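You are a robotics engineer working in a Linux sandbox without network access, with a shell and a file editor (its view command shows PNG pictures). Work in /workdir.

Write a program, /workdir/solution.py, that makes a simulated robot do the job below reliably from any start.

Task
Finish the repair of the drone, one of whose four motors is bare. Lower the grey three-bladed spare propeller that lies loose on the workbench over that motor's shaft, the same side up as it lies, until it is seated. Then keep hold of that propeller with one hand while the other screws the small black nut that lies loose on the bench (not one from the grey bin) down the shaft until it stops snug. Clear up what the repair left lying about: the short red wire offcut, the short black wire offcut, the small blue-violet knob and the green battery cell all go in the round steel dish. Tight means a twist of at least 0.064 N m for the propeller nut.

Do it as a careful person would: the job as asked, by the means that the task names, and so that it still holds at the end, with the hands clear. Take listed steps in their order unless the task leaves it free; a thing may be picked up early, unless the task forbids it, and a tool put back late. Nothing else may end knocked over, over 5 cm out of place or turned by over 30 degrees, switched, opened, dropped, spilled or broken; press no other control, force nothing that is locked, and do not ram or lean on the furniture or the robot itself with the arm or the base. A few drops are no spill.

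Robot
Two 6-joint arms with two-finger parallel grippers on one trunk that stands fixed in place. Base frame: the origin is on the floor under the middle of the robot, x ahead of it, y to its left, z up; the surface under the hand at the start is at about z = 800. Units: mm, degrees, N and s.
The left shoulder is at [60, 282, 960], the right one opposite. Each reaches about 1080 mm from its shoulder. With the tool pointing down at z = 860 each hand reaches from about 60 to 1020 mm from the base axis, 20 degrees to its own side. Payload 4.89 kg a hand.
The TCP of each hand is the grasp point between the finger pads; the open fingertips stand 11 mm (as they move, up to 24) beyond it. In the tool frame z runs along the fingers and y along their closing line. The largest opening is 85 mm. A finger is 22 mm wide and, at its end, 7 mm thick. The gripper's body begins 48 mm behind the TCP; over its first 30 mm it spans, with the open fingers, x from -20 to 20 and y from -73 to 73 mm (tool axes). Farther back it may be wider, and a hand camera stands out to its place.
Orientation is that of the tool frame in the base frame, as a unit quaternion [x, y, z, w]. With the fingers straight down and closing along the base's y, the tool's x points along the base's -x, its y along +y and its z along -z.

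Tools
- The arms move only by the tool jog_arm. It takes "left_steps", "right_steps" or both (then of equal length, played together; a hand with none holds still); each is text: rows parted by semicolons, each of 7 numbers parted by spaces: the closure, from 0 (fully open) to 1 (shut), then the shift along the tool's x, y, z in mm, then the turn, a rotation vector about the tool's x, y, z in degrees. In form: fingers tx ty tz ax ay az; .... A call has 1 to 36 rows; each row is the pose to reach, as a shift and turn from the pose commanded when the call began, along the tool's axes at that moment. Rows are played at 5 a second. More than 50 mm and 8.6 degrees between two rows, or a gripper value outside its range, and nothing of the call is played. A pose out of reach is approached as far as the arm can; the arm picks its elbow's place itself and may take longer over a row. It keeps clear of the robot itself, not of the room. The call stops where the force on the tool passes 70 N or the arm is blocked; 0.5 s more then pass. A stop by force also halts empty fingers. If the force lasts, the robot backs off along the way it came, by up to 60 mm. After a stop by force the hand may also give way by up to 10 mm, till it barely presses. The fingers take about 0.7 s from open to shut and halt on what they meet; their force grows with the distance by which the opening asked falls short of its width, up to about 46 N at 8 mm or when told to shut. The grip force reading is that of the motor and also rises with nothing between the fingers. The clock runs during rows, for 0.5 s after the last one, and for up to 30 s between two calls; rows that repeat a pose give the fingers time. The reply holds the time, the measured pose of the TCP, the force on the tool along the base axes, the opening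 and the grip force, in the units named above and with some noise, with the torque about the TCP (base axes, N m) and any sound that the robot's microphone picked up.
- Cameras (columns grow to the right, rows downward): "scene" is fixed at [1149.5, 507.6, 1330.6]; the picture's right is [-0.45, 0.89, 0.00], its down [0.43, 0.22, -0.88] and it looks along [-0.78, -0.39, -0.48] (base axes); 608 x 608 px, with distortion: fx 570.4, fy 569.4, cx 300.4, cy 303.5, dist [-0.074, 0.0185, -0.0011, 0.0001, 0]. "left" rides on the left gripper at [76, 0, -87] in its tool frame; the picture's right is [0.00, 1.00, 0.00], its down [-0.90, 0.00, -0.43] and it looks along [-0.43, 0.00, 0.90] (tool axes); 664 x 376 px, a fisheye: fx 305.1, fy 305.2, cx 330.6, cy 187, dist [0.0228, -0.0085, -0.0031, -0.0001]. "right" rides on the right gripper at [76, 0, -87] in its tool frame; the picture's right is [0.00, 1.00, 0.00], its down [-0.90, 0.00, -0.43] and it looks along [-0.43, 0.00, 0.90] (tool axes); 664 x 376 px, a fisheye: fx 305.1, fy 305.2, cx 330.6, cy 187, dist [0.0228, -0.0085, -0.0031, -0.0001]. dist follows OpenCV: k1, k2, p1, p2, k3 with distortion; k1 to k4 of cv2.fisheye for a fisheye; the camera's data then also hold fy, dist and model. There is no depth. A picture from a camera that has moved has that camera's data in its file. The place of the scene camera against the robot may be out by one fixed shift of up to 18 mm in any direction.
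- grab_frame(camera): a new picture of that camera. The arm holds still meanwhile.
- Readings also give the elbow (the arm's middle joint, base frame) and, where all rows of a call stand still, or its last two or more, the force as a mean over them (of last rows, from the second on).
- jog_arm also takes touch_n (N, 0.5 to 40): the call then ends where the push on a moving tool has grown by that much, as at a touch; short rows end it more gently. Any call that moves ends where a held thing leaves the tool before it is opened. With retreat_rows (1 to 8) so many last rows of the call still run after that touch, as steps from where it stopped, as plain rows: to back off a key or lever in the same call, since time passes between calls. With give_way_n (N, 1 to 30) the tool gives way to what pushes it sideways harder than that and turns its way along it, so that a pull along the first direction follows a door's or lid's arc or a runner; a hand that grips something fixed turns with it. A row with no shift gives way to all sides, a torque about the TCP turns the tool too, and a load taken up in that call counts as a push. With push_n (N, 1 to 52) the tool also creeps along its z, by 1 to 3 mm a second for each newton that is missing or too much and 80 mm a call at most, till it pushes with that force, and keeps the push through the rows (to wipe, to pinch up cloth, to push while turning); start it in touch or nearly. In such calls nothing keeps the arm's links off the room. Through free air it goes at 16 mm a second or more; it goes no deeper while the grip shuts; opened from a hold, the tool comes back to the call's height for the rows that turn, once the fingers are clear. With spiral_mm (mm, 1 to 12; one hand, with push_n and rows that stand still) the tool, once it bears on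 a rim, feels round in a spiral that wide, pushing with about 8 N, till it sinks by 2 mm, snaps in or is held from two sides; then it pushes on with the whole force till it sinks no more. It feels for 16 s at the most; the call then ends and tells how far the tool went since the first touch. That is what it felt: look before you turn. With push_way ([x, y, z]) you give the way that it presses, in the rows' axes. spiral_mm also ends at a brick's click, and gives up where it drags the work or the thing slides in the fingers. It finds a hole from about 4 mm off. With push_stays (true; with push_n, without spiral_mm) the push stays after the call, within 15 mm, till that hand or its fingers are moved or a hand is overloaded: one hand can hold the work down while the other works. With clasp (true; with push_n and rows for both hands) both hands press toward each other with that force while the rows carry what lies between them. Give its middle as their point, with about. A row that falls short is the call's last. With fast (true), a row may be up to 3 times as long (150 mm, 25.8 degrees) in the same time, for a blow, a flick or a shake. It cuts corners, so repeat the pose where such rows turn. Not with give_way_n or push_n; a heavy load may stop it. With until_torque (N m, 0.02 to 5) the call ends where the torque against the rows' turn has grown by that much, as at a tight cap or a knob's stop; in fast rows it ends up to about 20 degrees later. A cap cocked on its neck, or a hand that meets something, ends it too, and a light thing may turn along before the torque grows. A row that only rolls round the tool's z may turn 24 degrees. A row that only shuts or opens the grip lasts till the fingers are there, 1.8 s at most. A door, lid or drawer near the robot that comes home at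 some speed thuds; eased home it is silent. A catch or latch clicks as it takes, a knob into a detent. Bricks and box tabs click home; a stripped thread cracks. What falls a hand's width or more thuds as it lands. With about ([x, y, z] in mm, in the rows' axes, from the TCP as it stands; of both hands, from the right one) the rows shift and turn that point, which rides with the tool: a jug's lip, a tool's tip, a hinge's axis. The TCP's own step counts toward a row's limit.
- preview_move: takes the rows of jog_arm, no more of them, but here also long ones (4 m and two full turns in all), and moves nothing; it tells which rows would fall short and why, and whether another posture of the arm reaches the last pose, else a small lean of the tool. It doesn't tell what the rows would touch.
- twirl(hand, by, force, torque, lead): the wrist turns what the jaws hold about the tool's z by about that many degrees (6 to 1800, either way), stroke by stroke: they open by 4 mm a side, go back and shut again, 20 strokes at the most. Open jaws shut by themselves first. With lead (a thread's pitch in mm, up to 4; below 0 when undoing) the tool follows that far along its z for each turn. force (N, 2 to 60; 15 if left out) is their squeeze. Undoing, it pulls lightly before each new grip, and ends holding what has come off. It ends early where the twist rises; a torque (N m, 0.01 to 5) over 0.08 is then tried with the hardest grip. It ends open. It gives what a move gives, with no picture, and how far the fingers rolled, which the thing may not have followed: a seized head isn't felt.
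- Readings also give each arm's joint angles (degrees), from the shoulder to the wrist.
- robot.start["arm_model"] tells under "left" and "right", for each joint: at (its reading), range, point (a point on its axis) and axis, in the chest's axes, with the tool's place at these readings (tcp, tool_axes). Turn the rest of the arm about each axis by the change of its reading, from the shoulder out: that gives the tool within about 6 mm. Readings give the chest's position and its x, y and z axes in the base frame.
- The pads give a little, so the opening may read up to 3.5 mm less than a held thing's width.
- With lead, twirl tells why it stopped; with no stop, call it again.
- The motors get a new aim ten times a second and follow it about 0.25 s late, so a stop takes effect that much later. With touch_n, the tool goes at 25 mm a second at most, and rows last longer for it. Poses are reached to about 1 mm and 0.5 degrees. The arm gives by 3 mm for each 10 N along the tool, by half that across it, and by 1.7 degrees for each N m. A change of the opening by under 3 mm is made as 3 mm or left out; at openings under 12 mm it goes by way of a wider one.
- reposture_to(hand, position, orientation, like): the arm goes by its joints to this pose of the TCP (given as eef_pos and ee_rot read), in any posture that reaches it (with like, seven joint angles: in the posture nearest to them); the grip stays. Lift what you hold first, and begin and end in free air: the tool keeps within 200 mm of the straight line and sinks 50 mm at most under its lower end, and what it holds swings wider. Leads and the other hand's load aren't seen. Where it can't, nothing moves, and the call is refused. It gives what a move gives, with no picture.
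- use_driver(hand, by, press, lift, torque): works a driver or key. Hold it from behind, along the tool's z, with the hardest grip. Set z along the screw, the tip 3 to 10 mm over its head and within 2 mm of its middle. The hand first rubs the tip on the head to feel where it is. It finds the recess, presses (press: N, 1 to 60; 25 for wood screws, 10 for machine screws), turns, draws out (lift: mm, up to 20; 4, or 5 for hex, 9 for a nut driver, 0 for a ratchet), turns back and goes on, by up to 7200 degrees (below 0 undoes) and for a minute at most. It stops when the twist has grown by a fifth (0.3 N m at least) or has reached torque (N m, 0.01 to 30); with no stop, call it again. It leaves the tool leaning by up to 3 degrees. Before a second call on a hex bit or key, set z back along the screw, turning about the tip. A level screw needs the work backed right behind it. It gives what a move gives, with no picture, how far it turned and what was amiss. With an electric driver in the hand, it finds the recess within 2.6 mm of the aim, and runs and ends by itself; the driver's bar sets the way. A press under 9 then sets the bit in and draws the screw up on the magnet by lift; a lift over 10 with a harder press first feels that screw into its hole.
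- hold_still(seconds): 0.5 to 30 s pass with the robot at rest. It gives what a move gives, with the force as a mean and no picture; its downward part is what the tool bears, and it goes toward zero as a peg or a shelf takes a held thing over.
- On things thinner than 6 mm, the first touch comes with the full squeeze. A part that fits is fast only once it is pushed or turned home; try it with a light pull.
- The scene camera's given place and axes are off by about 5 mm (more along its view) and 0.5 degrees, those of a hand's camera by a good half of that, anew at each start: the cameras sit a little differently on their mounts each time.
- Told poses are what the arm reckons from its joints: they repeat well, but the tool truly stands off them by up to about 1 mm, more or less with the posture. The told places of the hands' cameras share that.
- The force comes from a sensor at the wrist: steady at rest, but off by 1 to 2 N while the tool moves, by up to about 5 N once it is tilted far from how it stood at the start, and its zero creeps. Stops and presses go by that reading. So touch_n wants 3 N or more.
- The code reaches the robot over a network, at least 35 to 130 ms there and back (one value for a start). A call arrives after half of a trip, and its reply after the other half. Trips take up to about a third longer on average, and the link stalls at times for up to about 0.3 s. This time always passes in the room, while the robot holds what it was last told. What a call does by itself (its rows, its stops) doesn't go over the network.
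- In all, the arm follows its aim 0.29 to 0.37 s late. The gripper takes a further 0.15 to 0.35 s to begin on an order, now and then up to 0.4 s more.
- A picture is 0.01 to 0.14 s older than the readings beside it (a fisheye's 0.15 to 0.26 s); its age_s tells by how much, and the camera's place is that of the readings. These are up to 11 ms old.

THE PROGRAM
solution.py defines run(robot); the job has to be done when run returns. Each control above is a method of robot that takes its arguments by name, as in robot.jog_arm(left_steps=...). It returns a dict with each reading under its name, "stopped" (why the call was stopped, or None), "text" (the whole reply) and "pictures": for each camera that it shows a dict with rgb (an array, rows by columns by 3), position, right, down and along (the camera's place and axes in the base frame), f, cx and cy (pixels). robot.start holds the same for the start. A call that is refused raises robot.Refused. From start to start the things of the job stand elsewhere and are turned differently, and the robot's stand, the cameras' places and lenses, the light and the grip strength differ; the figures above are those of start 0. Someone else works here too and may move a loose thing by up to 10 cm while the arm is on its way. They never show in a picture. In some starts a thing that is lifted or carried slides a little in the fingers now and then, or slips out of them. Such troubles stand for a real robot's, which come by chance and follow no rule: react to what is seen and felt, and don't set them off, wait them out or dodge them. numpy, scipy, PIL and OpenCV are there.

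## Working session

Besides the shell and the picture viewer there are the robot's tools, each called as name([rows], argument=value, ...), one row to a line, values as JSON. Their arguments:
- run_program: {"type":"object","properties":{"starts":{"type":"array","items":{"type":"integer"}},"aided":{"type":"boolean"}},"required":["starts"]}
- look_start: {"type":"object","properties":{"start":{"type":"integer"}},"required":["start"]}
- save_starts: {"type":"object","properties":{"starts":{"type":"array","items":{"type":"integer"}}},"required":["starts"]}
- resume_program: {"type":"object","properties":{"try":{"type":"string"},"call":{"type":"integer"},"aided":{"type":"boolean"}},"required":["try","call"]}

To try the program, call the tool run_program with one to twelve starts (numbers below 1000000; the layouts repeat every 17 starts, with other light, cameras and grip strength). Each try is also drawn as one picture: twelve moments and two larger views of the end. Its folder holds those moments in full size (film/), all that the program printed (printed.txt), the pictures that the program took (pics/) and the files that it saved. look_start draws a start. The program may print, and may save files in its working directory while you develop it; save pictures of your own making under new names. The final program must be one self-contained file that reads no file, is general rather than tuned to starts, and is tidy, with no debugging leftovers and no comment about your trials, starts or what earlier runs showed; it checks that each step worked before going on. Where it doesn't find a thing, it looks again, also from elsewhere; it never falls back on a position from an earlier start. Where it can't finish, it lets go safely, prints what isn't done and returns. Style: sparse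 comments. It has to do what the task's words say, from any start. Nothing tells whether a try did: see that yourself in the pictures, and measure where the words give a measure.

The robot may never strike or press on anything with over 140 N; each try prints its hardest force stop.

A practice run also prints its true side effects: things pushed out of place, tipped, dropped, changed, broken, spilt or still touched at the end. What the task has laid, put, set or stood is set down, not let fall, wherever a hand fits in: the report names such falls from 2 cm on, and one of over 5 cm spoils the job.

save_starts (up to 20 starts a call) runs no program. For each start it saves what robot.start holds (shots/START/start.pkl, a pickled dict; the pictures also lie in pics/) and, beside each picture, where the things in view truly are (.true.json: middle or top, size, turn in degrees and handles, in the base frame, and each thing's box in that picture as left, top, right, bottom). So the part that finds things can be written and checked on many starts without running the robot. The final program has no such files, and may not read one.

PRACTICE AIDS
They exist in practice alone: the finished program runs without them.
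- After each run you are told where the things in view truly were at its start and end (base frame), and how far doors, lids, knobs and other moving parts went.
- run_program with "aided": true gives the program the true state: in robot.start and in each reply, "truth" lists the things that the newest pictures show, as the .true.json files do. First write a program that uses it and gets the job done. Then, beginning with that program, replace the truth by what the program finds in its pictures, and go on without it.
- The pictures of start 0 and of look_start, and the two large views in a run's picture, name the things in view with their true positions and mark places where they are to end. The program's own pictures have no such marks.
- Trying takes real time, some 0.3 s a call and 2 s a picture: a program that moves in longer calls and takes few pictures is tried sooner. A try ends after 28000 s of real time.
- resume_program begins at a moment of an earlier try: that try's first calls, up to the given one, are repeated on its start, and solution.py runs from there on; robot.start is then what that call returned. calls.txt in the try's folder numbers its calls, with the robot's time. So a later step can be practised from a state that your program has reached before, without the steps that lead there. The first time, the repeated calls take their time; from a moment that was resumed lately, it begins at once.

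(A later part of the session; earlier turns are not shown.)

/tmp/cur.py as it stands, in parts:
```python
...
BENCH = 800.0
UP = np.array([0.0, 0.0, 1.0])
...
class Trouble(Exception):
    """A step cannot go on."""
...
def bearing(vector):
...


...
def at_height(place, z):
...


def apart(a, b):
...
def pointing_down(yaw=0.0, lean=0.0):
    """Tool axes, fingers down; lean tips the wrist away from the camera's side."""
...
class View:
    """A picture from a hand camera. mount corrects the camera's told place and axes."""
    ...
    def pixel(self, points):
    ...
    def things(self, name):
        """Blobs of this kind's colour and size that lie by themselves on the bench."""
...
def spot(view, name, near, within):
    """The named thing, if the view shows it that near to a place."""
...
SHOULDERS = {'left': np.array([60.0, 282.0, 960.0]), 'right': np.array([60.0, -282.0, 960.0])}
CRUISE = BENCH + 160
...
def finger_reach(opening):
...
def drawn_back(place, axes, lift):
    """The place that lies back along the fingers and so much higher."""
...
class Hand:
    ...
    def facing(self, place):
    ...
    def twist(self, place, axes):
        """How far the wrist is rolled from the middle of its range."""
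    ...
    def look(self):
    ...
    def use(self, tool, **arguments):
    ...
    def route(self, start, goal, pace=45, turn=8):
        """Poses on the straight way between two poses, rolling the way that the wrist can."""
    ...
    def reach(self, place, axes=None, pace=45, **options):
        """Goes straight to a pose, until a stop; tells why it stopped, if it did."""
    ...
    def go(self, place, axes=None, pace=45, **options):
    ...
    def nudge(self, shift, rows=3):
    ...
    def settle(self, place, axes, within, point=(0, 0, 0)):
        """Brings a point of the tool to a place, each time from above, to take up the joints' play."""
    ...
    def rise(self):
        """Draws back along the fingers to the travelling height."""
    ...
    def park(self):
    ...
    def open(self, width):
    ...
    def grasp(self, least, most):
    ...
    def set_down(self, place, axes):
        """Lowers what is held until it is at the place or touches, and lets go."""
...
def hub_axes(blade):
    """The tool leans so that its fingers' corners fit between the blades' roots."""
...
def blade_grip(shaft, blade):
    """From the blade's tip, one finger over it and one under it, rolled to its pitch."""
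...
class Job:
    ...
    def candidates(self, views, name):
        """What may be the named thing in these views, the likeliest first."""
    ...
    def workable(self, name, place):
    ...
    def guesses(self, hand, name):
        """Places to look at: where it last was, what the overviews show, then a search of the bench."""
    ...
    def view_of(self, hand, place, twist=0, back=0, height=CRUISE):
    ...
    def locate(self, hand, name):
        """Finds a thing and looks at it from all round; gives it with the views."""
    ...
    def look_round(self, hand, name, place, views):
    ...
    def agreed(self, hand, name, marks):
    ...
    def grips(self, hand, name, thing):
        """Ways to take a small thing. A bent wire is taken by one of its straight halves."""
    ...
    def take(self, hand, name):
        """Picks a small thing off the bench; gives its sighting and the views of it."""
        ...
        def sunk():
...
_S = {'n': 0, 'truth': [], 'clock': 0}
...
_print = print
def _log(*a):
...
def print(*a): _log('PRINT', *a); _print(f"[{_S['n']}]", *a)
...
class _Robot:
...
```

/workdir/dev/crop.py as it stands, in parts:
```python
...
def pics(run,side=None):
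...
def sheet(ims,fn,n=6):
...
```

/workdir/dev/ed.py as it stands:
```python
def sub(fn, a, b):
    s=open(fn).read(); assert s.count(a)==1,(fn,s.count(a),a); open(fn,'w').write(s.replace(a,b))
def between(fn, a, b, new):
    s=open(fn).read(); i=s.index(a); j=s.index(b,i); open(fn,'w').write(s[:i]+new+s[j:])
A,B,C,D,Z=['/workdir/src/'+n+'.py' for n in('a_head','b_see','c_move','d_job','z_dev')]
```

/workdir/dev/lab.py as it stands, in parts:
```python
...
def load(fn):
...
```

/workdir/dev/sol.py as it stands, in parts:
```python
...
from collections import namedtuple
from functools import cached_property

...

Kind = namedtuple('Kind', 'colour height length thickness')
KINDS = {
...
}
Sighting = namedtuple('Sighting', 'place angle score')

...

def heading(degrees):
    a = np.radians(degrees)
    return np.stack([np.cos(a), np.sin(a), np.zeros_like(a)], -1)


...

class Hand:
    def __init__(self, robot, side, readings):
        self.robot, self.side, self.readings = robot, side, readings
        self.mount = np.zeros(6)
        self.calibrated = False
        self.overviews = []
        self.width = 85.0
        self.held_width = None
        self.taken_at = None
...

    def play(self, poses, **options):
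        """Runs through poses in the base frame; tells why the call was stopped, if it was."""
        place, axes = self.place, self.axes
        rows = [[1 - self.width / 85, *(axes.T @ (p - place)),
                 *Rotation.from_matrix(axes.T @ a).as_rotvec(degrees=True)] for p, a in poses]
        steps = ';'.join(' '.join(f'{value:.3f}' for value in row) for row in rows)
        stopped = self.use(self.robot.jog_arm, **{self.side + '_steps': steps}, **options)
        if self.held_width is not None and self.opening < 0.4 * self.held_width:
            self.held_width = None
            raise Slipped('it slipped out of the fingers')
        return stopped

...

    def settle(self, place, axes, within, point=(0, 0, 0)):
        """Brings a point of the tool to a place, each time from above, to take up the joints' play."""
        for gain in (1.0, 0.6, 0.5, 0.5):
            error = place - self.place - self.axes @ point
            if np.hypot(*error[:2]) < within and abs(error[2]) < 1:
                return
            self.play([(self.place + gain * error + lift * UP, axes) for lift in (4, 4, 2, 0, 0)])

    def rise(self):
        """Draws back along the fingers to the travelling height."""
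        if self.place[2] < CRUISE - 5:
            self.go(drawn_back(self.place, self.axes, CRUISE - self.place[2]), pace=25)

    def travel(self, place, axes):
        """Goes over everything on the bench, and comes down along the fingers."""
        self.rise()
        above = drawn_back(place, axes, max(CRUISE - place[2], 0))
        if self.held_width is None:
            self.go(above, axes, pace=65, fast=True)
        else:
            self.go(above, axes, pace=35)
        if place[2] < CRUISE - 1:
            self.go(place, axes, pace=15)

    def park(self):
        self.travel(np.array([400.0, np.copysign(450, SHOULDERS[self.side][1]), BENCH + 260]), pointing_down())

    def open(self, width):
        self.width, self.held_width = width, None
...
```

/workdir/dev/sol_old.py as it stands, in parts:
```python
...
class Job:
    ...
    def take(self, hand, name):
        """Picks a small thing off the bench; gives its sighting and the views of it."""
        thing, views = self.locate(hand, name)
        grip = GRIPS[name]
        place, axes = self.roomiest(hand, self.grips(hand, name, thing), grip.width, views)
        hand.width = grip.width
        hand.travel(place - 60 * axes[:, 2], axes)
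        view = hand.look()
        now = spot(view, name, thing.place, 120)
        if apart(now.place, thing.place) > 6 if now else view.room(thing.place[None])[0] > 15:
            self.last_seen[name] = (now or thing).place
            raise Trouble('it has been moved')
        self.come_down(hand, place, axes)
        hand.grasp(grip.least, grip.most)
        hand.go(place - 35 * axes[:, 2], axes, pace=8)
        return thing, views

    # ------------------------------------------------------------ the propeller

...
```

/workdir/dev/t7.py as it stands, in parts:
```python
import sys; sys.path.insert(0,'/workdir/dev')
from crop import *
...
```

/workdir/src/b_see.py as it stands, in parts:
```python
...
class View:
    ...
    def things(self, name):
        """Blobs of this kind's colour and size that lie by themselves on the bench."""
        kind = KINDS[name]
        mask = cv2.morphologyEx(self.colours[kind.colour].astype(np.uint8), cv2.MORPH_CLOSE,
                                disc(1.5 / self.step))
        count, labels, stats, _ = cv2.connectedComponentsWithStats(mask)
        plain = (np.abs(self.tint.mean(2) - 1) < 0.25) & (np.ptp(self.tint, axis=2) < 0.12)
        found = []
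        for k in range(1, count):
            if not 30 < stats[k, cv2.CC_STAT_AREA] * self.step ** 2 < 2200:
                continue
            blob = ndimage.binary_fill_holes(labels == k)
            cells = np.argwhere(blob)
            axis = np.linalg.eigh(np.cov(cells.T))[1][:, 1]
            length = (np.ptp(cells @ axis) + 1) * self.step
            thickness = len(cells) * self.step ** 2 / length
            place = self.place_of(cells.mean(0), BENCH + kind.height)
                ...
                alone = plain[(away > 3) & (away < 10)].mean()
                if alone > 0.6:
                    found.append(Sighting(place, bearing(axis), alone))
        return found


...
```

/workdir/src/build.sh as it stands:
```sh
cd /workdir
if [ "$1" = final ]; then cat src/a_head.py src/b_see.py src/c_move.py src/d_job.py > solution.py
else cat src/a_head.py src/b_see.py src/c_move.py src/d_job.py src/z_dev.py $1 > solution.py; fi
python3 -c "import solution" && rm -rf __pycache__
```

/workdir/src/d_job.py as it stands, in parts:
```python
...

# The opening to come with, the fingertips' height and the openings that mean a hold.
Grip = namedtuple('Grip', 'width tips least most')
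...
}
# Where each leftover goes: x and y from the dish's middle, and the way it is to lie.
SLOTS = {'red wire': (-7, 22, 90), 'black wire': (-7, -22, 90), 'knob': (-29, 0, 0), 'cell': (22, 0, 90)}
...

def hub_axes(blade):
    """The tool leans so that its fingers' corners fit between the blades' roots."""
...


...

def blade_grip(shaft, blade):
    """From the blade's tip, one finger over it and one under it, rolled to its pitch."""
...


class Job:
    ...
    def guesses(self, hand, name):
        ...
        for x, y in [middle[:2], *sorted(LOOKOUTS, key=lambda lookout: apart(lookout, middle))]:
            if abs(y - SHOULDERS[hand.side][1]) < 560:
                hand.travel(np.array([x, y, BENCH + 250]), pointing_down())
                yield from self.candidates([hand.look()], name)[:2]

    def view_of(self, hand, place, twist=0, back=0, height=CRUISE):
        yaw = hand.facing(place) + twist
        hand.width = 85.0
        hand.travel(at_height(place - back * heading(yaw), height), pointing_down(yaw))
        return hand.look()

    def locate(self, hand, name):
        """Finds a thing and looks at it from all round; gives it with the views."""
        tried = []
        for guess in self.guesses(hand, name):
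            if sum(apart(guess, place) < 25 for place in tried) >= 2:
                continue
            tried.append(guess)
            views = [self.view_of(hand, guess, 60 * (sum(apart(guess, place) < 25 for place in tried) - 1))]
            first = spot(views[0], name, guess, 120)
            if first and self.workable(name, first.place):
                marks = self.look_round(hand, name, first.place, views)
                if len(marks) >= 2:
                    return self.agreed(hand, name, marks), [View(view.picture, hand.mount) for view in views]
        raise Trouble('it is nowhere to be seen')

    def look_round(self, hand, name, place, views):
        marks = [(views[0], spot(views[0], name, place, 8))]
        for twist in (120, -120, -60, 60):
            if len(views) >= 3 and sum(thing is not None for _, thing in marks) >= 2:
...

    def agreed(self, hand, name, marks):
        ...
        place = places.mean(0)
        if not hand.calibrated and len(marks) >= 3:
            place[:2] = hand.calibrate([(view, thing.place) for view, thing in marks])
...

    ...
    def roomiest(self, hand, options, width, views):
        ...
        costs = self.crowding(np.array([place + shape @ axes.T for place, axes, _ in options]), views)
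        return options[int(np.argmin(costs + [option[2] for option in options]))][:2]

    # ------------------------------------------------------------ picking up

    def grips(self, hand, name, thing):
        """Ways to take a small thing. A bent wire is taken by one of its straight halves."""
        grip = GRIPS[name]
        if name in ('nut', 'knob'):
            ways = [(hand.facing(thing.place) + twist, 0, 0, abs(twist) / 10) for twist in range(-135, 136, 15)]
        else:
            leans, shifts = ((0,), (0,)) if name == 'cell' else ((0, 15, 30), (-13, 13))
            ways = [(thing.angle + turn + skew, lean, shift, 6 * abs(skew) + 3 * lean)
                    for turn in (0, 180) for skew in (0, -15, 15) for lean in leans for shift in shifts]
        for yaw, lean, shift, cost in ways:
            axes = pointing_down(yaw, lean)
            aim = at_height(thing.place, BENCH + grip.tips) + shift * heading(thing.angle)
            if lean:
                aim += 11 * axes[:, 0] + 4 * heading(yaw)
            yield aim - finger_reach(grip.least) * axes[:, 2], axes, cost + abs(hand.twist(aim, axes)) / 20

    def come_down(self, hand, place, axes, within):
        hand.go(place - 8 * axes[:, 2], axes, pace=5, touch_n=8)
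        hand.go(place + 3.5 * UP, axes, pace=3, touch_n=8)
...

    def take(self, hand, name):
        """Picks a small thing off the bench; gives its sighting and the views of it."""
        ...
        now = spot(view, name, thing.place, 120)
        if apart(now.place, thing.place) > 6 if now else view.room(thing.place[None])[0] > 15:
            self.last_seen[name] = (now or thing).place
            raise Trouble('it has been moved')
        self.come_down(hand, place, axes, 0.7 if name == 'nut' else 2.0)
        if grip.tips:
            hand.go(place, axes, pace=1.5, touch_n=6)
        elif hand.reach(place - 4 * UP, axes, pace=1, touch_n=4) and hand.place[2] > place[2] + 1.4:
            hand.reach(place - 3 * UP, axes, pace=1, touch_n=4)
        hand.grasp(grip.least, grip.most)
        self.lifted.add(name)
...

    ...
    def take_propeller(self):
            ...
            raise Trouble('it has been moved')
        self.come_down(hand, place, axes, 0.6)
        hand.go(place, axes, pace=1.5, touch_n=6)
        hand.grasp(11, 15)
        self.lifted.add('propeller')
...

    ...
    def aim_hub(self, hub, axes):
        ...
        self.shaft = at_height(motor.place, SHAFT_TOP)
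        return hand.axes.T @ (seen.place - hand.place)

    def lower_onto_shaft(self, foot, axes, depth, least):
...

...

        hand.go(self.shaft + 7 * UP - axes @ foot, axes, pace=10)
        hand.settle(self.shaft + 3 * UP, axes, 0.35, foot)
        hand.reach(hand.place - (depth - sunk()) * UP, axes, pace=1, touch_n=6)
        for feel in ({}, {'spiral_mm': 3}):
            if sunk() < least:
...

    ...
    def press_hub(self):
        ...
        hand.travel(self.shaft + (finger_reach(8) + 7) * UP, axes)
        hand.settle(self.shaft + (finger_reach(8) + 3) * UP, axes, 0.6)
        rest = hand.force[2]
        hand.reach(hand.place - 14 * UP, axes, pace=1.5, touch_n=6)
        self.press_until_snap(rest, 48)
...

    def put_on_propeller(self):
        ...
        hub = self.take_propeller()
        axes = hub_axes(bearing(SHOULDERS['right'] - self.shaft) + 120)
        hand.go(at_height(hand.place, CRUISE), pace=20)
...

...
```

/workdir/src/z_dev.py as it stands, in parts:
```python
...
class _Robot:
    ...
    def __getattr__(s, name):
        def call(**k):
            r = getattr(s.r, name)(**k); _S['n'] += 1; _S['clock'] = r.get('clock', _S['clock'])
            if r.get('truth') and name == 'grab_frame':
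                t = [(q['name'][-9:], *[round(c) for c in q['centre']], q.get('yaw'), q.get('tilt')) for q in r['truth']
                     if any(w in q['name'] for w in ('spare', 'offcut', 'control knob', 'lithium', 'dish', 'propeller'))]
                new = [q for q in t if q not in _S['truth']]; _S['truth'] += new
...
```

resume_program(try="022_start4", call=1, aided=true)

```text
start 4: the program ran to its end; ended at 62 s after 56 calls; force stops 0; side effects: none; picture: runs/025_start4/film.png
truly, at the start (base frame, mm): drone motor middle [702.0, -23.0, 859.0], turned to 0.0 degrees (shut 0.0, open 360.0); clockwise spare propeller middle [312.0, 356.0, 805.0], turned 143.0 degrees; lithium cell middle [324.0, -94.0, 809.0], turned -18.0 degrees; steel parts dish middle [381.0, -343.0, 815.0], turned -124.0 degrees; control knob middle [419.0, -186.0, 810.0], turned -125.0 degrees; wire offcut middle [392.0, -64.0, 802.0], turned 76.0 degrees; wire offcut middle [485.0, -212.0, 802.0], turned 80.0 degrees; buzzer middle [655.0, -386.0, 846.0], turned 170.0 degrees; thumb stick middle [625.0, -400.0, 851.0], turned to -0.0 degrees (shut -25.0, open 25.0); membrane keypad middle [687.0, -435.0, 848.0], turned 170.0 degrees; joystick module middle [612.0, -394.0, 851.0], turned 67.0 degrees; relay middle [655.0, -428.0, 846.0], turned 170.0 degrees; deep kit box catch middle [585.0, -354.0, 854.0], turned to 90.0 degrees (shut 0.0, open 90.0); red battery lead middle [775.0, -225.0, 913.0]; antistatic packet middle [675.0, -415.0, 834.0], turned 157.0 degrees; sensor packet middle [698.0, -364.0, 828.0], turned 157.0 degrees
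truly, at the end (base frame, mm): drone motor middle [702.0, -23.0, 859.0], turned to 0.0 degrees (shut 0.0, open 360.0); clockwise spare propeller middle [312.0, 356.0, 805.0], turned 143.0 degrees; lithium cell middle [324.0, -94.0, 809.0], turned -18.0 degrees; steel parts dish middle [381.0, -343.0, 815.0], turned -124.0 degrees; control knob middle [419.0, -186.0, 810.0], turned -125.0 degrees; wire offcut middle [392.0, -64.0, 802.0], turned 76.0 degrees; wire offcut middle [485.0, -212.0, 802.0], turned 80.0 degrees; test probe middle [656.0, 65.0, 805.0], turned 177.0 degrees; quadcopter drone middle [800.0, -148.0, 858.0], turned 166.0 degrees; propeller nut middle [651.0, -210.0, 879.0], turned 180.0 degrees; drone battery plug middle [761.0, -217.0, 897.0], turned 166.0 degrees; black battery lead middle [773.0, -218.0, 915.0]; anticlockwise propeller middle [642.0, -197.0, 873.0], turned 180.0 degrees; black power lead middle [766.0, -200.0, 858.0]; test probe middle [666.0, 121.0, 805.0], turned 174.0 degrees; drone power socket middle [761.0, -217.0, 885.0], turned 166.0 degrees
truly, parts that move: drone motor turns from 0 (shut) to 360 (open) degrees: 0 at the start, 0 to 0 on the way, 0 at the end; thumb stick turns from -25 (shut) to 25 (open) degrees: -0 at the start, -0 to -0 on the way, -0 at the end; deep kit box catch turns from 0 (shut) to 90 (open) degrees: 90 at the start, 90 to 90 on the way, 90 at the end; deep kit box catch turns from 0 (shut) to 90 (open) degrees: 90 at the start, 90 to 90 on the way, 90 at the end; deep kit box catch turns from 0 (shut) to 90 (open) degrees: 90 at the start, 90 to 90 on the way, 90 at the end; servo horn turns from -90 (shut) to 90 (open) degrees: -0 at the start, -0 to -0 on the way, -0 at the end
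y (0, 0.2, 0) [[0.1, 0.1, 0.4], [0.0, 0.1, 0.3], [0.0, 0.1, 0.3], [0.1, 0.1, 0.3], [0.0, 0.1, 0.3], [0.3, 1.2, 0.4], [0.3, 1.2, 0.4], [0.3, 1.2, 0.4], [0.3, 1.2, 0.4], [0.3, 1.2, 0.4], [0.3, 1.2, 0.4], [0.3, 1.2, 0.4]]
x (0.2, 0, 0) [[0.2, 1.2, 0.9], [0.2, 1.2, 0.8], [0.2, 1.2, 0.8], [0.2, 1.2, 0.8], [1.2, 0.8, -0.3], [1.2, 0.8, -0.2], [1.2, 0.8, -0.2], [1.2, 0.8, -0.2], [2.2, 0.6, 0.0], [2.1, 0.6, 0.0], [2.1, 0.6, 0.0], [2.2, 0.7, 0.0]]
z (0, 0, -1) [[-0.2, 0.1, -1.3], [0.0, -0.1, -2.3], [0.1, -0.1, -3.4], [0.1, 0.0, -4.4], [0.0, 0.1, -5.3], [0.1, 0.0, -6.4], [0.0, 0.2, -7.4], [0.0, -0.1, -8.4]]
z (0, 0, -4) [[0.0, 0.2, -4.2], [0.0, 0.1, -8.5], [0.0, 0.2, -11.6], [0.2, 0.1, -15.8], [0.1, 0.5, -19.9], [0.0, 0.2, -23.8]]
zt (0, 0, -2) [[0.0, 0.1, -2.1], [0.1, 0.3, -4.1], [0.0, 0.1, -6.1], [0.3, 0.0, -8.3], [0.3, 0.0, -10.4], [0.2, 0.2, -12.2], [0.1, 0.0, -14.6], [0.3, 0.1, -15.6]]
y (0, -0.6, 0) [[0.0, 0.0, 0.1], [-0.6, -1.2, -0.9], [0.4, -2.2, 0.0], [0.4, -2.1, 0.2], [0.1, -3.1, 0.3], [0.1, -3.1, 0.4], [0.0, -4.0, 0.2], [-0.5, -5.2, 0.1]]
```

```bash
cd /workdir; cp -r src /tmp/src_021; cat > /tmp/e.py <<'EOF'
import sys; sys.path.insert(0,'/workdir/dev')
from ed import *
between(A,"Kind = namedtuple","Sighting =",'''# alone: the least share of bare bench round the thing.
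Kind = namedtuple('Kind', 'colour height length thickness alone')
KINDS = {
    'nut': Kind('dark', 2.0, (7, 16), (5.5, 13), 0.6),
    'red wire': Kind('red', 2.3, (32, 50), (3, 8.5), 0.6),
    'black wire': Kind('dark', 2.3, (32, 50), (3, 8.5), 0.6),
    'knob': Kind('violet', 9.0, (15, 36), (14, 27), 0.35),
    'cell': Kind('green', 9.0, (54, 82), (13, 27), 0.25),
}
''')
sub(B,"if alone > 0.6:","if alone > kind.alone:")
between(C,"    def play(self","        if self.held_width is not None and self.opening <",'''    def steps(self, poses):
        """Poses in the base frame as this hand's rows."""
        place, axes = self.place, self.axes
        rows, last = [], np.zeros(3)
        for p, a in poses:
            turn = Rotation.from_matrix(axes.T @ a).as_rotvec(degrees=True)
            if np.linalg.norm(turn - last) > 180:
                turn *= 1 - 360 / np.linalg.norm(turn)
            rows.append(' '.join(f'{value:.3f}' for value in (1 - self.width / 85, *(axes.T @ (p - place)), *turn)))
            last = turn
        return {self.side + '_steps': ';'.join(rows)}

    def play(self, poses, **options):
        """Runs through poses; tells why the call was stopped, if it was."""
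        stopped = self.use(self.robot.jog_arm, **self.steps(poses), **options)
''')
between(C,"    def settle(self","    def rise(",'''    def settle(self, place, point=(0, 0, 0)):
        """Brings a point of the tool as near to a place as the arm's finest step allows."""
        for _ in range(5):
            error = place - self.place - self.axes @ point
            if np.abs(error).max() < 0.6:
                return
            self.nudge(error * (np.abs(error) >= 0.6), rows=2)

''')
between(C,"    def rise(","    def park(",'''    def rise(self):
        if self.place[2] < CRUISE - 5:
            self.go(cruising(self.place, self.axes), pace=25)

    def travel(self, place, axes):
        """Goes over everything on the bench, and comes down along the fingers."""
        self.rise()
        if self.held_width is None:
            self.go(cruising(place, axes), axes, pace=65, fast=True)
        else:
            self.go(cruising(place, axes), axes, pace=35)
        if place[2] < CRUISE - 1:
            self.go(place, axes, pace=15)

    def can_travel(self, place, axes):
        start = cruising(self.place, self.axes), self.axes
        poses = [start, *self.route(start, (cruising(place, axes), axes), 80, 25), (place, axes)]
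        return 'fall short' not in self.robot.preview_move(**self.steps(poses))['text']

''')
sub(C,'''class Hand:''','''def cruising(place, axes):
    return drawn_back(place, axes, max(CRUISE - place[2], 0))


class Hand:''')
sub(D,'''            if abs(y - SHOULDERS[hand.side][1]) < 560:
                hand.travel(np.array([x, y, BENCH + 250]), pointing_down())
                yield from self.candidates([hand.look()], name)[:2]
''','''            pose = np.array([x, y, BENCH + 230]), pointing_down()
            if hand.can_travel(*pose):
                hand.travel(*pose)
                yield from self.candidates([hand.look()], name)[:2]
''')
between(D,"    def view_of(","    def locate(",'''    def view_of(self, hand, place, twist=0, back=0, height=CRUISE):
        """Looks at a place with the wrist rolled by twist, or by less where the arm cannot."""
        hand.width = 85.0
        for share in (1, 0.7, 0.4, 0):
            yaw = hand.facing(place) + share * twist
            pose = at_height(place - back * heading(yaw), height), pointing_down(yaw)
            if hand.can_travel(*pose):
                hand.travel(*pose)
                return hand.look()
        raise OutOfReach('the hand cannot get there')

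''')
between(D,"        tried = []","    def look_round(",'''        tried = []
        for guess in self.guesses(hand, name):
            visits = sum(apart(guess, place) < 25 for place in tried)
            if visits >= 2:
                continue
            tried.append(guess)
            with suppress(OutOfReach):
                views = [self.view_of(hand, guess, 60 * visits)]
                first = spot(views[0], name, guess, 120)
                if first and self.workable(name, first.place):
                    marks = self.look_round(hand, name, first.place, views)
                    if len(marks) >= 2:
                        return self.agreed(hand, name, marks), [View(view.picture, hand.mount) for view in views]
        raise Trouble('it is nowhere to be seen')

''')
sub(A,'''def heading(degrees)''','''class OutOfReach(Trouble):
    """The arm cannot take a pose."""


def heading(degrees)''')
sub(A,"from functools import","from contextlib import suppress\nfrom functools import")
sub(D,"if not hand.calibrated and len(marks) >= 3:","if name in ('motor', 'red wire', 'black wire') and not hand.calibrated and len(marks) >= 3:")
sub(D,'''        return options[int(np.argmin(costs + [option[2] for option in options]))][:2]
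''','''        for k in np.argsort(costs + [option[2] for option in options]):
            if hand.can_travel(*options[k][:2]):
                return options[k][:2]
        raise OutOfReach('the hand cannot get there')
''')
between(D,"    def grips(","    def take(",'''    def grips(self, hand, name, thing):
        """Ways to take a small thing. A bent wire is taken by one of its straight halves."""
        grip = GRIPS[name]
        if name in ('nut', 'knob'):
            yaws = [(hand.facing(thing.place) + twist, abs(twist) / 10) for twist in range(-135, 136, 15)]
        else:
            yaws = [(thing.angle + turn + skew, 6 * abs(skew)) for turn in (0, 180) for skew in (0, -15, 15)]
        for (yaw, cost), lean, shift in itertools.product(yaws, grip.leans, grip.shifts):
            aim = at_height(thing.place, BENCH + grip.tips) + shift * heading(thing.angle)
            place, axes = corner_at(aim + 4 * np.sign(lean) * heading(yaw), yaw, lean, grip.least)
            yield place, axes, cost + 3 * abs(lean) + abs(hand.twist(place, axes)) / 20

    def come_down(self, hand, place, axes):
        hand.go(place - 8 * axes[:, 2], axes, pace=5, touch_n=8)
        hand.go(place + 3.5 * UP, axes, pace=3, touch_n=8)
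        hand.settle(place + 3.5 * UP)

''')
between(D,"# The opening to come with","# Where each leftover",'''# The opening to come with, the fingertips' height, the openings that mean a hold, and the ways to try.
Grip = namedtuple('Grip', 'width tips least most leans shifts')
WIRE_GRIP = Grip(22, 0.0, 2.5, 9, (0, -15, 15, -30, 30), (-13, 13))
GRIPS = {
    'nut': Grip(20, 2.0, 6, 11, (0,), (0,)),
    'red wire': WIRE_GRIP,
    'black wire': WIRE_GRIP,
    'knob': Grip(36, 3.0, 11, 24, (0, -20, 20), (0,)),
    'cell': Grip(33, 3.0, 14, 21, (0, -20, 20), (0,)),
}
''')
between(D,"def hub_axes(","def blade_grip(",'''def corner_at(point, yaw, lean, opening):
    """The pose that has the lowest part of the fingertips at a point."""
    axes = pointing_down(yaw, lean)
    return point + 11 * np.sign(lean) * axes[:, 0] - finger_reach(opening) * axes[:, 2], axes


def hub_grip(hub, blade):
    """The tool leans so that its fingers' corners fit between the blades' roots."""
    return corner_at(at_height(hub, BENCH + 1.5) + heading(blade - 14), blade + 166, 30, 13)


''')
sub(D,"axes = hub_axes(bearing(SHOULDERS['right'] - self.shaft) + 120)","axes = hub_grip(self.shaft, bearing(SHOULDERS['right'] - self.shaft) + 120)[1]")
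sub(D,"thing.place) > 6 if now","thing.place) > 8 if now")
sub(D,'''        self.come_down(hand, place, axes, 0.7 if name == 'nut' else 2.0)
        if grip.tips:
            hand.go(place, axes, pace=1.5, touch_n=6)
        elif hand.reach(place - 4 * UP, axes, pace=1, touch_n=4) and hand.place[2] > place[2] + 1.4:
            hand.reach(place - 3 * UP, axes, pace=1, touch_n=4)
''','''        self.come_down(hand, place, axes)
        if grip.tips:
            hand.go(at_height(hand.place, place[2]), pace=1.5, touch_n=6)
        elif hand.reach(place - 4 * UP, pace=1, touch_n=4) and hand.place[2] > place[2] + 1.4:
            hand.reach(place - 3 * UP, pace=1, touch_n=4)
''')
sub(D,'''        self.come_down(hand, place, axes, 0.6)
        hand.go(place, axes, pace=1.5, touch_n=6)
''','''        self.come_down(hand, place, axes)
        hand.go(at_height(hand.place, place[2]), pace=1.5, touch_n=6)
''')
sub(D,'''        hand.settle(self.shaft + 3 * UP, axes, 0.35, foot)
        hand.reach(hand.place - (depth - sunk()) * UP, axes, pace=1, touch_n=6)
''','''        hand.settle(self.shaft + 3 * UP, foot)
        hand.reach(hand.place - (depth - sunk()) * UP, pace=1, touch_n=6)
''')
sub(D,"hand.settle(self.shaft + (finger_reach(8) + 3) * UP, axes, 0.6)","hand.settle(self.shaft + (finger_reach(8) + 3) * UP)")
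sub(D,"hand.reach(hand.place - 14 * UP, axes, pace=1.5, touch_n=6)","hand.reach(hand.place - 14 * UP, pace=1.5, touch_n=6)")
sub(D,"return hand.axes.T @ (seen.place - hand.place)","return hand.axes.T @ (seen.place - hand.place) + [0.4, 0, 0]")
sub(Z,"r = getattr(s.r, name)(**k); _S['n'] += 1; _S['clock'] = r.get('clock', _S['clock'])","""r = getattr(s.r, name)(**k); _S['n'] += 1; _S['clock'] = r.get('clock', _S['clock'])
            if name == 'preview_move':
                if 'short' in r['text']: _log('  preview', r['text'].split(':')[2][:60])
                return r""")
EOF
python3 /tmp/e.py; cat > dev/e18.py <<'EOF'

def run(robot):
    robot = _Robot(robot); job = Job(robot); hand = job.left
    job.right.park()
    def truth():
        r = robot.grab_frame(camera='left')
        t = [q for q in r['truth'] if q['name'] == 'propeller nut' and q['centre'][2] < 820]
        return t[0] if t else None
    P = np.array([520., -50, 803])
    def pick(yaw, tips, off=0):
        nonlocal P
        axes = pointing_down(yaw); hand.width = 20
        hand.travel(at_height(P, 875), axes); t = truth(); P = np.array(t['centre'])
        place = at_height(P, BENCH + tips + 24.6) + off * axes[:, 0]
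        job.come_down(hand, place, axes); hand.go(at_height(hand.place, place[2]), pace=1.5, touch_n=6)
        hand.grasp(5, 14)
        _print('pick', t['centre'], t['size'], 'yaw', t['yaw'], 'tilt', t['tilt'], 'tips', round(hand.place[2] - 824.6, 1), 'op', hand.opening)
    for tips in (0.2, 1.0, 2.0, 3.0, 4.5):
        pick(-20, tips); hand.open(20); hand.go(hand.place + 30 * UP)
    for k in range(14):
        off = 0 if k < 7 else 5
        pick(80, 2.0, off)
        P = np.array([420., 170, 803])
        place, axes = corner_at(at_height(P, BENCH + 1), 80, 60, 9)
        hand.go(hand.place + 40 * UP, pace=10)
        hand.go(place + 35 * UP, axes, pace=35)
        hand.set_down(place, axes)
        hand.go(place + 35 * UP, axes, pace=15)
        hand.go(at_height(P, 875), pointing_down(80))
    pick(80, 2.0); hand.open(20); hand.rise()
EOF
sh src/build.sh dev/e18.py
```

```text
(no output)
```

resume_program(try="022_start4", call=1, aided=true)

```text
start 4: the program crashed; ended at 81 s after 55 calls; force stops 1, the hardest at 70 N; side effects: none; picture: runs/026_start4/film.png
truly, at the start (base frame, mm): drone motor middle [702.0, -23.0, 859.0], turned to 0.0 degrees (shut 0.0, open 360.0); clockwise spare propeller middle [312.0, 356.0, 805.0], turned 143.0 degrees; lithium cell middle [324.0, -94.0, 809.0], turned -18.0 degrees; steel parts dish middle [381.0, -343.0, 815.0], turned -124.0 degrees; control knob middle [419.0, -186.0, 810.0], turned -125.0 degrees; wire offcut middle [392.0, -64.0, 802.0], turned 76.0 degrees; wire offcut middle [485.0, -212.0, 802.0], turned 80.0 degrees; buzzer middle [655.0, -386.0, 846.0], turned 170.0 degrees; thumb stick middle [625.0, -400.0, 851.0], turned to -0.0 degrees (shut -25.0,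 open 25.0); membrane keypad middle [687.0, -435.0, 848.0], turned 170.0 degrees; joystick module middle [612.0, -394.0, 851.0], turned 67.0 degrees; relay middle [655.0, -428.0, 846.0], turned 170.0 degrees; deep kit box catch middle [585.0, -354.0, 854.0], turned to 90.0 degrees (shut 0.0, open 90.0); red battery lead middle [775.0, -225.0, 913.0]; antistatic packet middle [675.0, -415.0, 834.0], turned 157.0 degrees; sensor packet middle [698.0, -364.0, 828.0], turned 157.0 degrees
truly, at the end (base frame, mm): drone motor middle [702.0, -23.0, 859.0], turned to 0.0 degrees (shut 0.0, open 360.0); clockwise spare propeller middle [312.0, 356.0, 805.0], turned 143.0 degrees; lithium cell middle [324.0, -94.0, 809.0], turned -18.0 degrees; steel parts dish middle [381.0, -343.0, 815.0], turned -124.0 degrees; control knob middle [419.0, -186.0, 810.0], turned -125.0 degrees; wire offcut middle [392.0, -64.0, 802.0], turned 76.0 degrees; wire offcut middle [485.0, -212.0, 802.0], turned 80.0 degrees; propeller nut middle [521.0, -50.0, 803.0], turned 160.0 degrees; masking tape middle [440.0, 120.0, 812.0], turned 180.0 degrees; test probe middle [656.0, 65.0, 805.0], turned 177.0 degrees; drone motor middle [651.0, -210.0, 859.0], turned to -0.0 degrees (shut 0.0, open 360.0); anticlockwise propeller middle [642.0, -197.0, 873.0], turned 180.0 degrees; propeller nut middle [651.0, -210.0, 879.0], turned 180.0 degrees; test probe middle [666.0, 121.0, 805.0], turned 174.0 degrees; glass fuse middle [546.0, 200.0, 802.0], turned -90.0 degrees; deep kit box catch middle [551.0, -435.0, 854.0], turned to 90.0 degrees (shut 0.0, open 90.0)
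truly, parts that move: drone motor turns from 0 (shut) to 360 (open) degrees: 0 at the start, 0 to 0 on the way, 0 at the end; thumb stick turns from -25 (shut) to 25 (open) degrees: -0 at the start, -0 to -0 on the way, -0 at the end; deep kit box catch turns from 0 (shut) to 90 (open) degrees: 90 at the start, 90 to 90 on the way, 90 at the end; deep kit box catch turns from 0 (shut) to 90 (open) degrees: 90 at the start, 90 to 90 on the way, 90 at the end; deep kit box catch turns from 0 (shut) to 90 (open) degrees: 90 at the start, 90 to 90 on the way, 90 at the end; servo horn turns from -90 (shut) to 90 (open) degrees: -0 at the start, -0 to -0 on the way, -0 at the end; drone motor turns from 0 (shut) to 360 (open) degrees: 0 at the start, 0 to 0 on the way, 0 at the end; drone motor turns from 0 (shut) to 360 (open) degrees: -0 at the start, -0 to -0 on the way, -0 at the end
pick [520.0, -50.0, 803.0] [10.0, 9.0, 7.0] yaw 180.0 tilt 0 tips 0.2 op 8.7
pick [520.0, -50.0, 803.0] [10.0, 9.0, 7.0] yaw 180.0 tilt 0 tips 0.8 op 8.7
pick [520.0, -50.0, 803.0] [10.0, 9.0, 7.0] yaw 179.0 tilt 0 tips 1.7 op 8.7
pick [520.0, -50.0, 803.0] [10.0, 9.0, 7.0] yaw 179.0 tilt 0 tips 1.9 op 8.7
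Traceback (most recent call last):
  File "solution.py", line 1182, in run
    pick(-20, tips); hand.open(20); hand.go(hand.place + 30 * UP)
    ~~~~^^^^^^^^^^^
  File "solution.py", line 1179, in pick
    hand.grasp(5, 14)
    ~~~~~~~~~~^^^^^^^
  File "solution.py", line 497, in grasp
    raise Trouble('the fingers did not close on it')
<run_path>.Trouble: the fingers did not close on it
```

```bash
cd /workdir; ls runs | tail -3; tail -32 runs/026_start4/log.txt | cut -c1-250; wc -l solution.py src/*.py
```

```text
024_start10
025_start4
026_start4
[17 27s]   l  [520.3, -50.2, 828.7] F [0.1, 0.7, 0.6] op 19.8
[18 29s]   l {'touch_n': 6} [520.3, -50.2, 825.3] F [0.1, 0.2, 0.3] op 19.8
[19 30s]   l  [520.3, -50.2, 825.4] F [0.0, 0.1, 0.6] op 8.7
[20 32s]   l  [520.3, -50.2, 825.4] F [0.0, 0.4, 0.4] op 19.8
[21 33s]   l  [520.4, -50.0, 856.2] F [0.8, 0.3, -0.3] op 19.8
[24 38s]   l  [520.5, -50.1, 875.8] F [0.7, 0.4, -0.5] op 19.8
[25 38s] TRUTH [('eller nut', 520, -50, 803, 179.0, 0)]
[26 41s]   l {'touch_n': 8} [520.6, -50.1, 835.0] F [0.8, 0.4, 0.4] op 19.8
[27 42s]   l {'touch_n': 8} [519.5, -49.7, 829.3] F [0.4, 0.0, 0.0] op 19.8
[28 43s]   l  [519.4, -50.0, 830.7] F [0.6, 0.8, 0.1] op 19.8
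[29 44s]   l  [520.2, -50.0, 829.7] F [0.0, 0.1, -0.1] op 19.8
[30 46s]   l {'touch_n': 6} [520.4, -50.1, 826.2] F [0.1, 0.5, -0.1] op 19.8
[31 47s]   l  [520.4, -50.1, 826.3] F [0.0, 0.5, -0.1] op 8.7
[32 49s]   l  [520.4, -50.1, 826.3] F [0.0, 0.7, -0.2] op 19.8
[33 50s]   l  [520.4, -50.0, 856.6] F [0.4, 0.4, -0.5] op 19.8
[36 55s]   l  [520.8, -50.0, 875.2] F [-0.3, 0.4, 0.8] op 19.8
[38 58s]   l {'touch_n': 8} [519.4, -50.4, 835.0] F [0.6, 0.7, -0.3] op 19.8
[39 59s]   l {'touch_n': 8} [520.8, -49.7, 832.2] F [0.1, 1.0, 0.4] op 19.8
[40 60s]   l  [519.6, -50.1, 831.1] F [0.2, 0.3, 0.2] op 19.8
[41 61s]   l {'touch_n': 6} [519.5, -50.4, 827.5] F [0.2, 0.7, -0.2] op 19.8
[42 63s]   l  [519.6, -50.4, 826.5] F [0.5, 0.5, 0.1] op 8.7
[43 64s]   l  [519.6, -50.4, 826.5] F [0.6, 0.3, 0.1] op 19.8
[44 65s]   l  [519.2, -50.3, 857.2] F [0.6, 0.1, -0.7] op 19.8
[47 70s]   l  [520.4, -49.6, 874.8] F [0.5, 0.8, 0.2] op 19.8
[48 70s] TRUTH [('eller nut', 520, -50, 803, 178.0, 0)]
[49 73s]   l {'touch_n': 8} [519.8, -49.5, 836.8] F [0.5, 0.8, -0.2] op 19.8
[50 74s]   l {'touch_n': 8} [519.3, -50.5, 832.6] F [0.6, 0.7, 0.3] op 19.8
[51 75s]   l  [520.7, -50.9, 832.7] F [0.4, 0.5, 0.3] op 19.8
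[52 76s]   l  [519.6, -49.9, 832.8] F [0.4, 0.3, -0.3] op 19.8
[53 78s]   l {'touch_n': 6} [519.6, -49.7, 829.6] F [0.0, 0.2, 0.0] op 19.8
[54 79s]   l  [520.3, -49.7, 830.8] F [-1.5, 1.7, 3.2] op 0.0 stops so far: 1, the hardest at 70 N stopped in row 1 (left hand): the force on the tool passed its limit at 70 N (the readings are from after the stop); the commanded pose is now the meas
[55 80s]   l  [520.3, -49.7, 830.3] F [0.3, 0.4, 0.1] op 14.1 stops so far: 1, the hardest at 70 N
  1193 solution.py
    73 src/a_head.py
   252 src/b_see.py
   206 src/c_move.py
   571 src/d_job.py
    61 src/z_dev.py
  2356 total
```

```bash
cd /workdir; python3 - <<'EOF'
import sys; sys.path.insert(0,'/workdir/dev')
from ed import *
sub(D,"'nut': Grip(20, 2.0,","'nut': Grip(20, 1.5,")
E='/workdir/dev/e18.py'
between(E,"    for tips in (0.2","    for k in range(14)","")
sub(E,"pick(80, 2.0, off)","pick(80 if k else -20, 1.5, off)")
sub(E,"pick(80, 2.0); hand","pick(80, 1.5); hand")
sub(E,"P = np.array([420., 170, 803])","P = np.array([480., 230, 803])")
EOF
sh src/build.sh dev/e18.py; python3 - <<'EOF'
import json
for c in ('scene','left','right'):
  for t in json.load(open(f'/workdir/shots/4/pics/000_{c}.true.json'))['things']:
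    x,y,z=t['centre']
    if 300<x<640 and 50<y<560: print(t['name'],t['centre'],t.get('size'))
EOF
```

```text
clockwise spare propeller [312.0, 356.0, 805.0] [157.0, 148.0, 10.0]
clockwise spare propeller [312.0, 356.0, 805.0] [157.0, 148.0, 10.0]
clockwise spare propeller [312.0, 356.0, 805.0] [157.0, 148.0, 10.0]
```

```bash
cd /workdir; sed -i 's/480., 230/440., 235/; s/pick(80/pick(90/g; s/, 80, 60, 9/, 90, 60, 9/; s/pointing_down(80)/pointing_down(90)/' dev/e18.py; sh src/build.sh dev/e18.py
```

```text
(no output)
```

resume_program(try="022_start4", call=1, aided=true)

```text
start 4: the program crashed; ended at 300 s after 177 calls; force stops 0; side effects: none; picture: runs/027_start4/film.png
truly, at the start (base frame, mm): drone motor middle [702.0, -23.0, 859.0], turned to 0.0 degrees (shut 0.0, open 360.0); clockwise spare propeller middle [312.0, 356.0, 805.0], turned 143.0 degrees; lithium cell middle [324.0, -94.0, 809.0], turned -18.0 degrees; steel parts dish middle [381.0, -343.0, 815.0], turned -124.0 degrees; control knob middle [419.0, -186.0, 810.0], turned -125.0 degrees; wire offcut middle [392.0, -64.0, 802.0], turned 76.0 degrees; wire offcut middle [485.0, -212.0, 802.0], turned 80.0 degrees; buzzer middle [655.0, -386.0, 846.0], turned 170.0 degrees; thumb stick middle [625.0, -400.0, 851.0], turned to -0.0 degrees (shut -25.0, open 25.0); membrane keypad middle [687.0, -435.0, 848.0], turned 170.0 degrees; joystick module middle [612.0, -394.0, 851.0], turned 67.0 degrees; relay middle [655.0, -428.0, 846.0], turned 170.0 degrees; deep kit box catch middle [585.0, -354.0, 854.0], turned to 90.0 degrees (shut 0.0, open 90.0); red battery lead middle [775.0, -225.0, 913.0]; antistatic packet middle [675.0, -415.0, 834.0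], turned 157.0 degrees; sensor packet middle [698.0, -364.0, 828.0], turned 157.0 degrees
truly, at the end (base frame, mm): drone motor middle [702.0, -23.0, 859.0], turned to 0.0 degrees (shut 0.0, open 360.0); clockwise spare propeller middle [312.0, 356.0, 805.0], turned 143.0 degrees; lithium cell middle [324.0, -94.0, 809.0], turned -18.0 degrees; steel parts dish middle [381.0, -343.0, 815.0], turned -124.0 degrees; control knob middle [419.0, -186.0, 810.0], turned -125.0 degrees; wire offcut middle [392.0, -64.0, 802.0], turned 76.0 degrees; wire offcut middle [485.0, -212.0, 802.0], turned 80.0 degrees; propeller nut middle [398.0, 306.0, 804.0], turned 115.0 degrees; glass fuse middle [546.0, 200.0, 802.0], turned -90.0 degrees; masking tape middle [440.0, 120.0, 812.0], turned 180.0 degrees; pitch stick middle [638.0, 264.0, 861.0], turned to 0.0 degrees (shut -28.0, open 28.0); radio transmitter middle [640.0, 310.0, 821.0], turned -90.0 degrees; radio power switch middle [634.0, 314.0, 846.0], slid to -0.0 (shut 0.0, open 8.0); throttle stick middle [626.0, 356.0, 858.0], turned to -28.0 degrees (shut -28.0, open 28.0); deep kit box catch middle [551.0, -435.0, 854.0], turned to 90.0 degrees (shut 0.0, open 90.0); servo plug middle [566.0, -438.0, 857.0], turned 167.0 degrees
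truly, parts that move: drone motor turns from 0 (shut) to 360 (open) degrees: 0 at the start, 0 to 0 on the way, 0 at the end; thumb stick turns from -25 (shut) to 25 (open) degrees: -0 at the start, -0 to -0 on the way, -0 at the end; deep kit box catch turns from 0 (shut) to 90 (open) degrees: 90 at the start, 90 to 90 on the way, 90 at the end; deep kit box catch turns from 0 (shut) to 90 (open) degrees: 90 at the start, 90 to 90 on the way, 90 at the end; deep kit box catch turns from 0 (shut) to 90 (open) degrees: 90 at the start, 90 to 90 on the way, 90 at the end; servo horn turns from -90 (shut) to 90 (open) degrees: -0 at the start, -0 to -0 on the way, -0 at the end; drone motor turns from 0 (shut) to 360 (open) degrees: 0 at the start, 0 to 0 on the way, 0 at the end; drone motor turns from 0 (shut) to 360 (open) degrees: -0 at the start, -0 to -0 on the way, -0 at the end
pick [520.0, -50.0, 803.0] [10.0, 9.0, 7.0] yaw 180.0 tilt 0 tips 1.6 op 8.7
pick [441.0, 225.0, 803.0] [10.0, 9.0, 7.0] yaw -90.0 tilt 0 tips 1.8 op 8.0
pick [437.0, 237.0, 804.0] [10.0, 9.0, 7.0] yaw 172.0 tilt 95 tips 1.4 op 10.3
pick [438.0, 252.0, 803.0] [10.0, 9.0, 7.0] yaw -103.0 tilt 0 tips 1.3 op 8.0
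pick [438.0, 235.0, 804.0] [10.0, 9.0, 7.0] yaw 178.0 tilt 95 tips 0.8 op 10.3
pick [437.0, 256.0, 803.0] [10.0, 9.0, 7.0] yaw -102.0 tilt 0 tips 1.6 op 8.0
pick [443.0, 235.0, 804.0] [10.0, 9.0, 7.0] yaw -1.0 tilt 95 tips 1.3 op 10.3
pick [436.0, 244.0, 804.0] [10.0, 9.0, 7.0] yaw -34.0 tilt 95 tips 1.6 op 8.7
pick [439.0, 242.0, 803.0] [10.0, 9.0, 7.0] yaw 91.0 tilt 0 tips 1.0 op 8.0
pick [440.0, 238.0, 805.0] [10.0, 9.0, 7.0] yaw -92.0 tilt 96 tips 1.6 op 9.1
pick [440.0, 239.0, 803.0] [10.0, 9.0, 7.0] yaw -89.0 tilt 180 tips 2.4 op 9.1
pick [438.0, 236.0, 804.0] [10.0, 9.0, 7.0] yaw -169.0 tilt 95 tips 1.8 op 10.3
Traceback (most recent call last):
  File "solution.py", line 1187, in run
    hand.go(place + 35 * UP, axes, pace=35)
    ~~~~~~~^^^^^^^^^^^^^^^^^^^^^^^^^^^^^^^^
  File "solution.py", line 451, in go
    stopped = self.reach(place, axes, pace, **options)
  File "solution.py", line 443, in reach
    return self.play(poses + poses[-1:] * rest, **options)
           ~~~~~~~~~^^^^^^^^^^^^^^^^^^^^^^^^^^^^^^^^^^^^^^
  File "solution.py", line 420, in play
    raise Slipped('it slipped out of the fingers')
<run_path>.Slipped: it slipped out of the fingers
```

```bash
cd /workdir; cat > /tmp/a.py <<'EOF'
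import sys; sys.path.insert(0,'/workdir/dev')
from crop import *
import re
P=[eval(re.search(r'pick (\[.*?\])',l).group(1))+[int(re.search(r'tilt (\d+)',l).group(1))] for l in open('/workdir/runs/027_start4/printed.txt') if l.startswith('pick')]
out=[]
for fn,q in zip(pics('027_start4','left')[-len(P):],P):
    p=load(fn); v=View(p,np.zeros(6)); c=v.things('nut'); c=min(c,key=lambda t:apart(t.place,q)).place if c else np.array(q[:3])
    u=v.pixel(c); s=20; px=170
    M=np.array([[px/2/s,0,px/2-u[0]*px/2/s],[0,px/2/s,px/2-u[1]*px/2/s]])
    im=cv2.warpAffine(p['rgb'],M,(px,px),flags=cv2.INTER_CUBIC)[...,::-1].copy()
    cv2.putText(im,f'{q[3]} {len(v.things("nut"))}',(2,14),0,.5,(0,0,255),1); out.append(im)
sheet(out,'a.png')
EOF
python3 /tmp/a.py; tail -8 runs/027_start4/log.txt | cut -c1-200
```

```text
[170 289s]   l  [439.9, 235.7, 875.3] F [-0.2, 0.3, 0.0] op 20.1
[171 289s] TRUTH [('eller nut', 438, 236, 804, -169.0, 95)]
[172 292s]   l {'touch_n': 8} [438.1, 230.9, 833.9] F [-0.3, 0.3, 0.2] op 20.1
[173 293s]   l {'touch_n': 8} [438.0, 230.8, 829.6] F [0.1, 0.4, 0.6] op 20.1
[174 295s]   l {'touch_n': 6} [437.8, 230.8, 826.4] F [-0.4, 0.8, 0.9] op 20.1
[175 296s]   l  [437.8, 230.7, 826.4] F [-0.5, 0.7, 0.8] op 10.3
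[176 298s]   l  [437.6, 231.1, 866.3] F [0.0, 0.2, -0.7] op 10.3
[177 300s]   l  [438.8, 243.0, 860.8] F [0.0, -2.4, 0.1] op 0.0 stopped in row 5 (left hand): the held thing left the tool; the commanded pose is now the measured one
```

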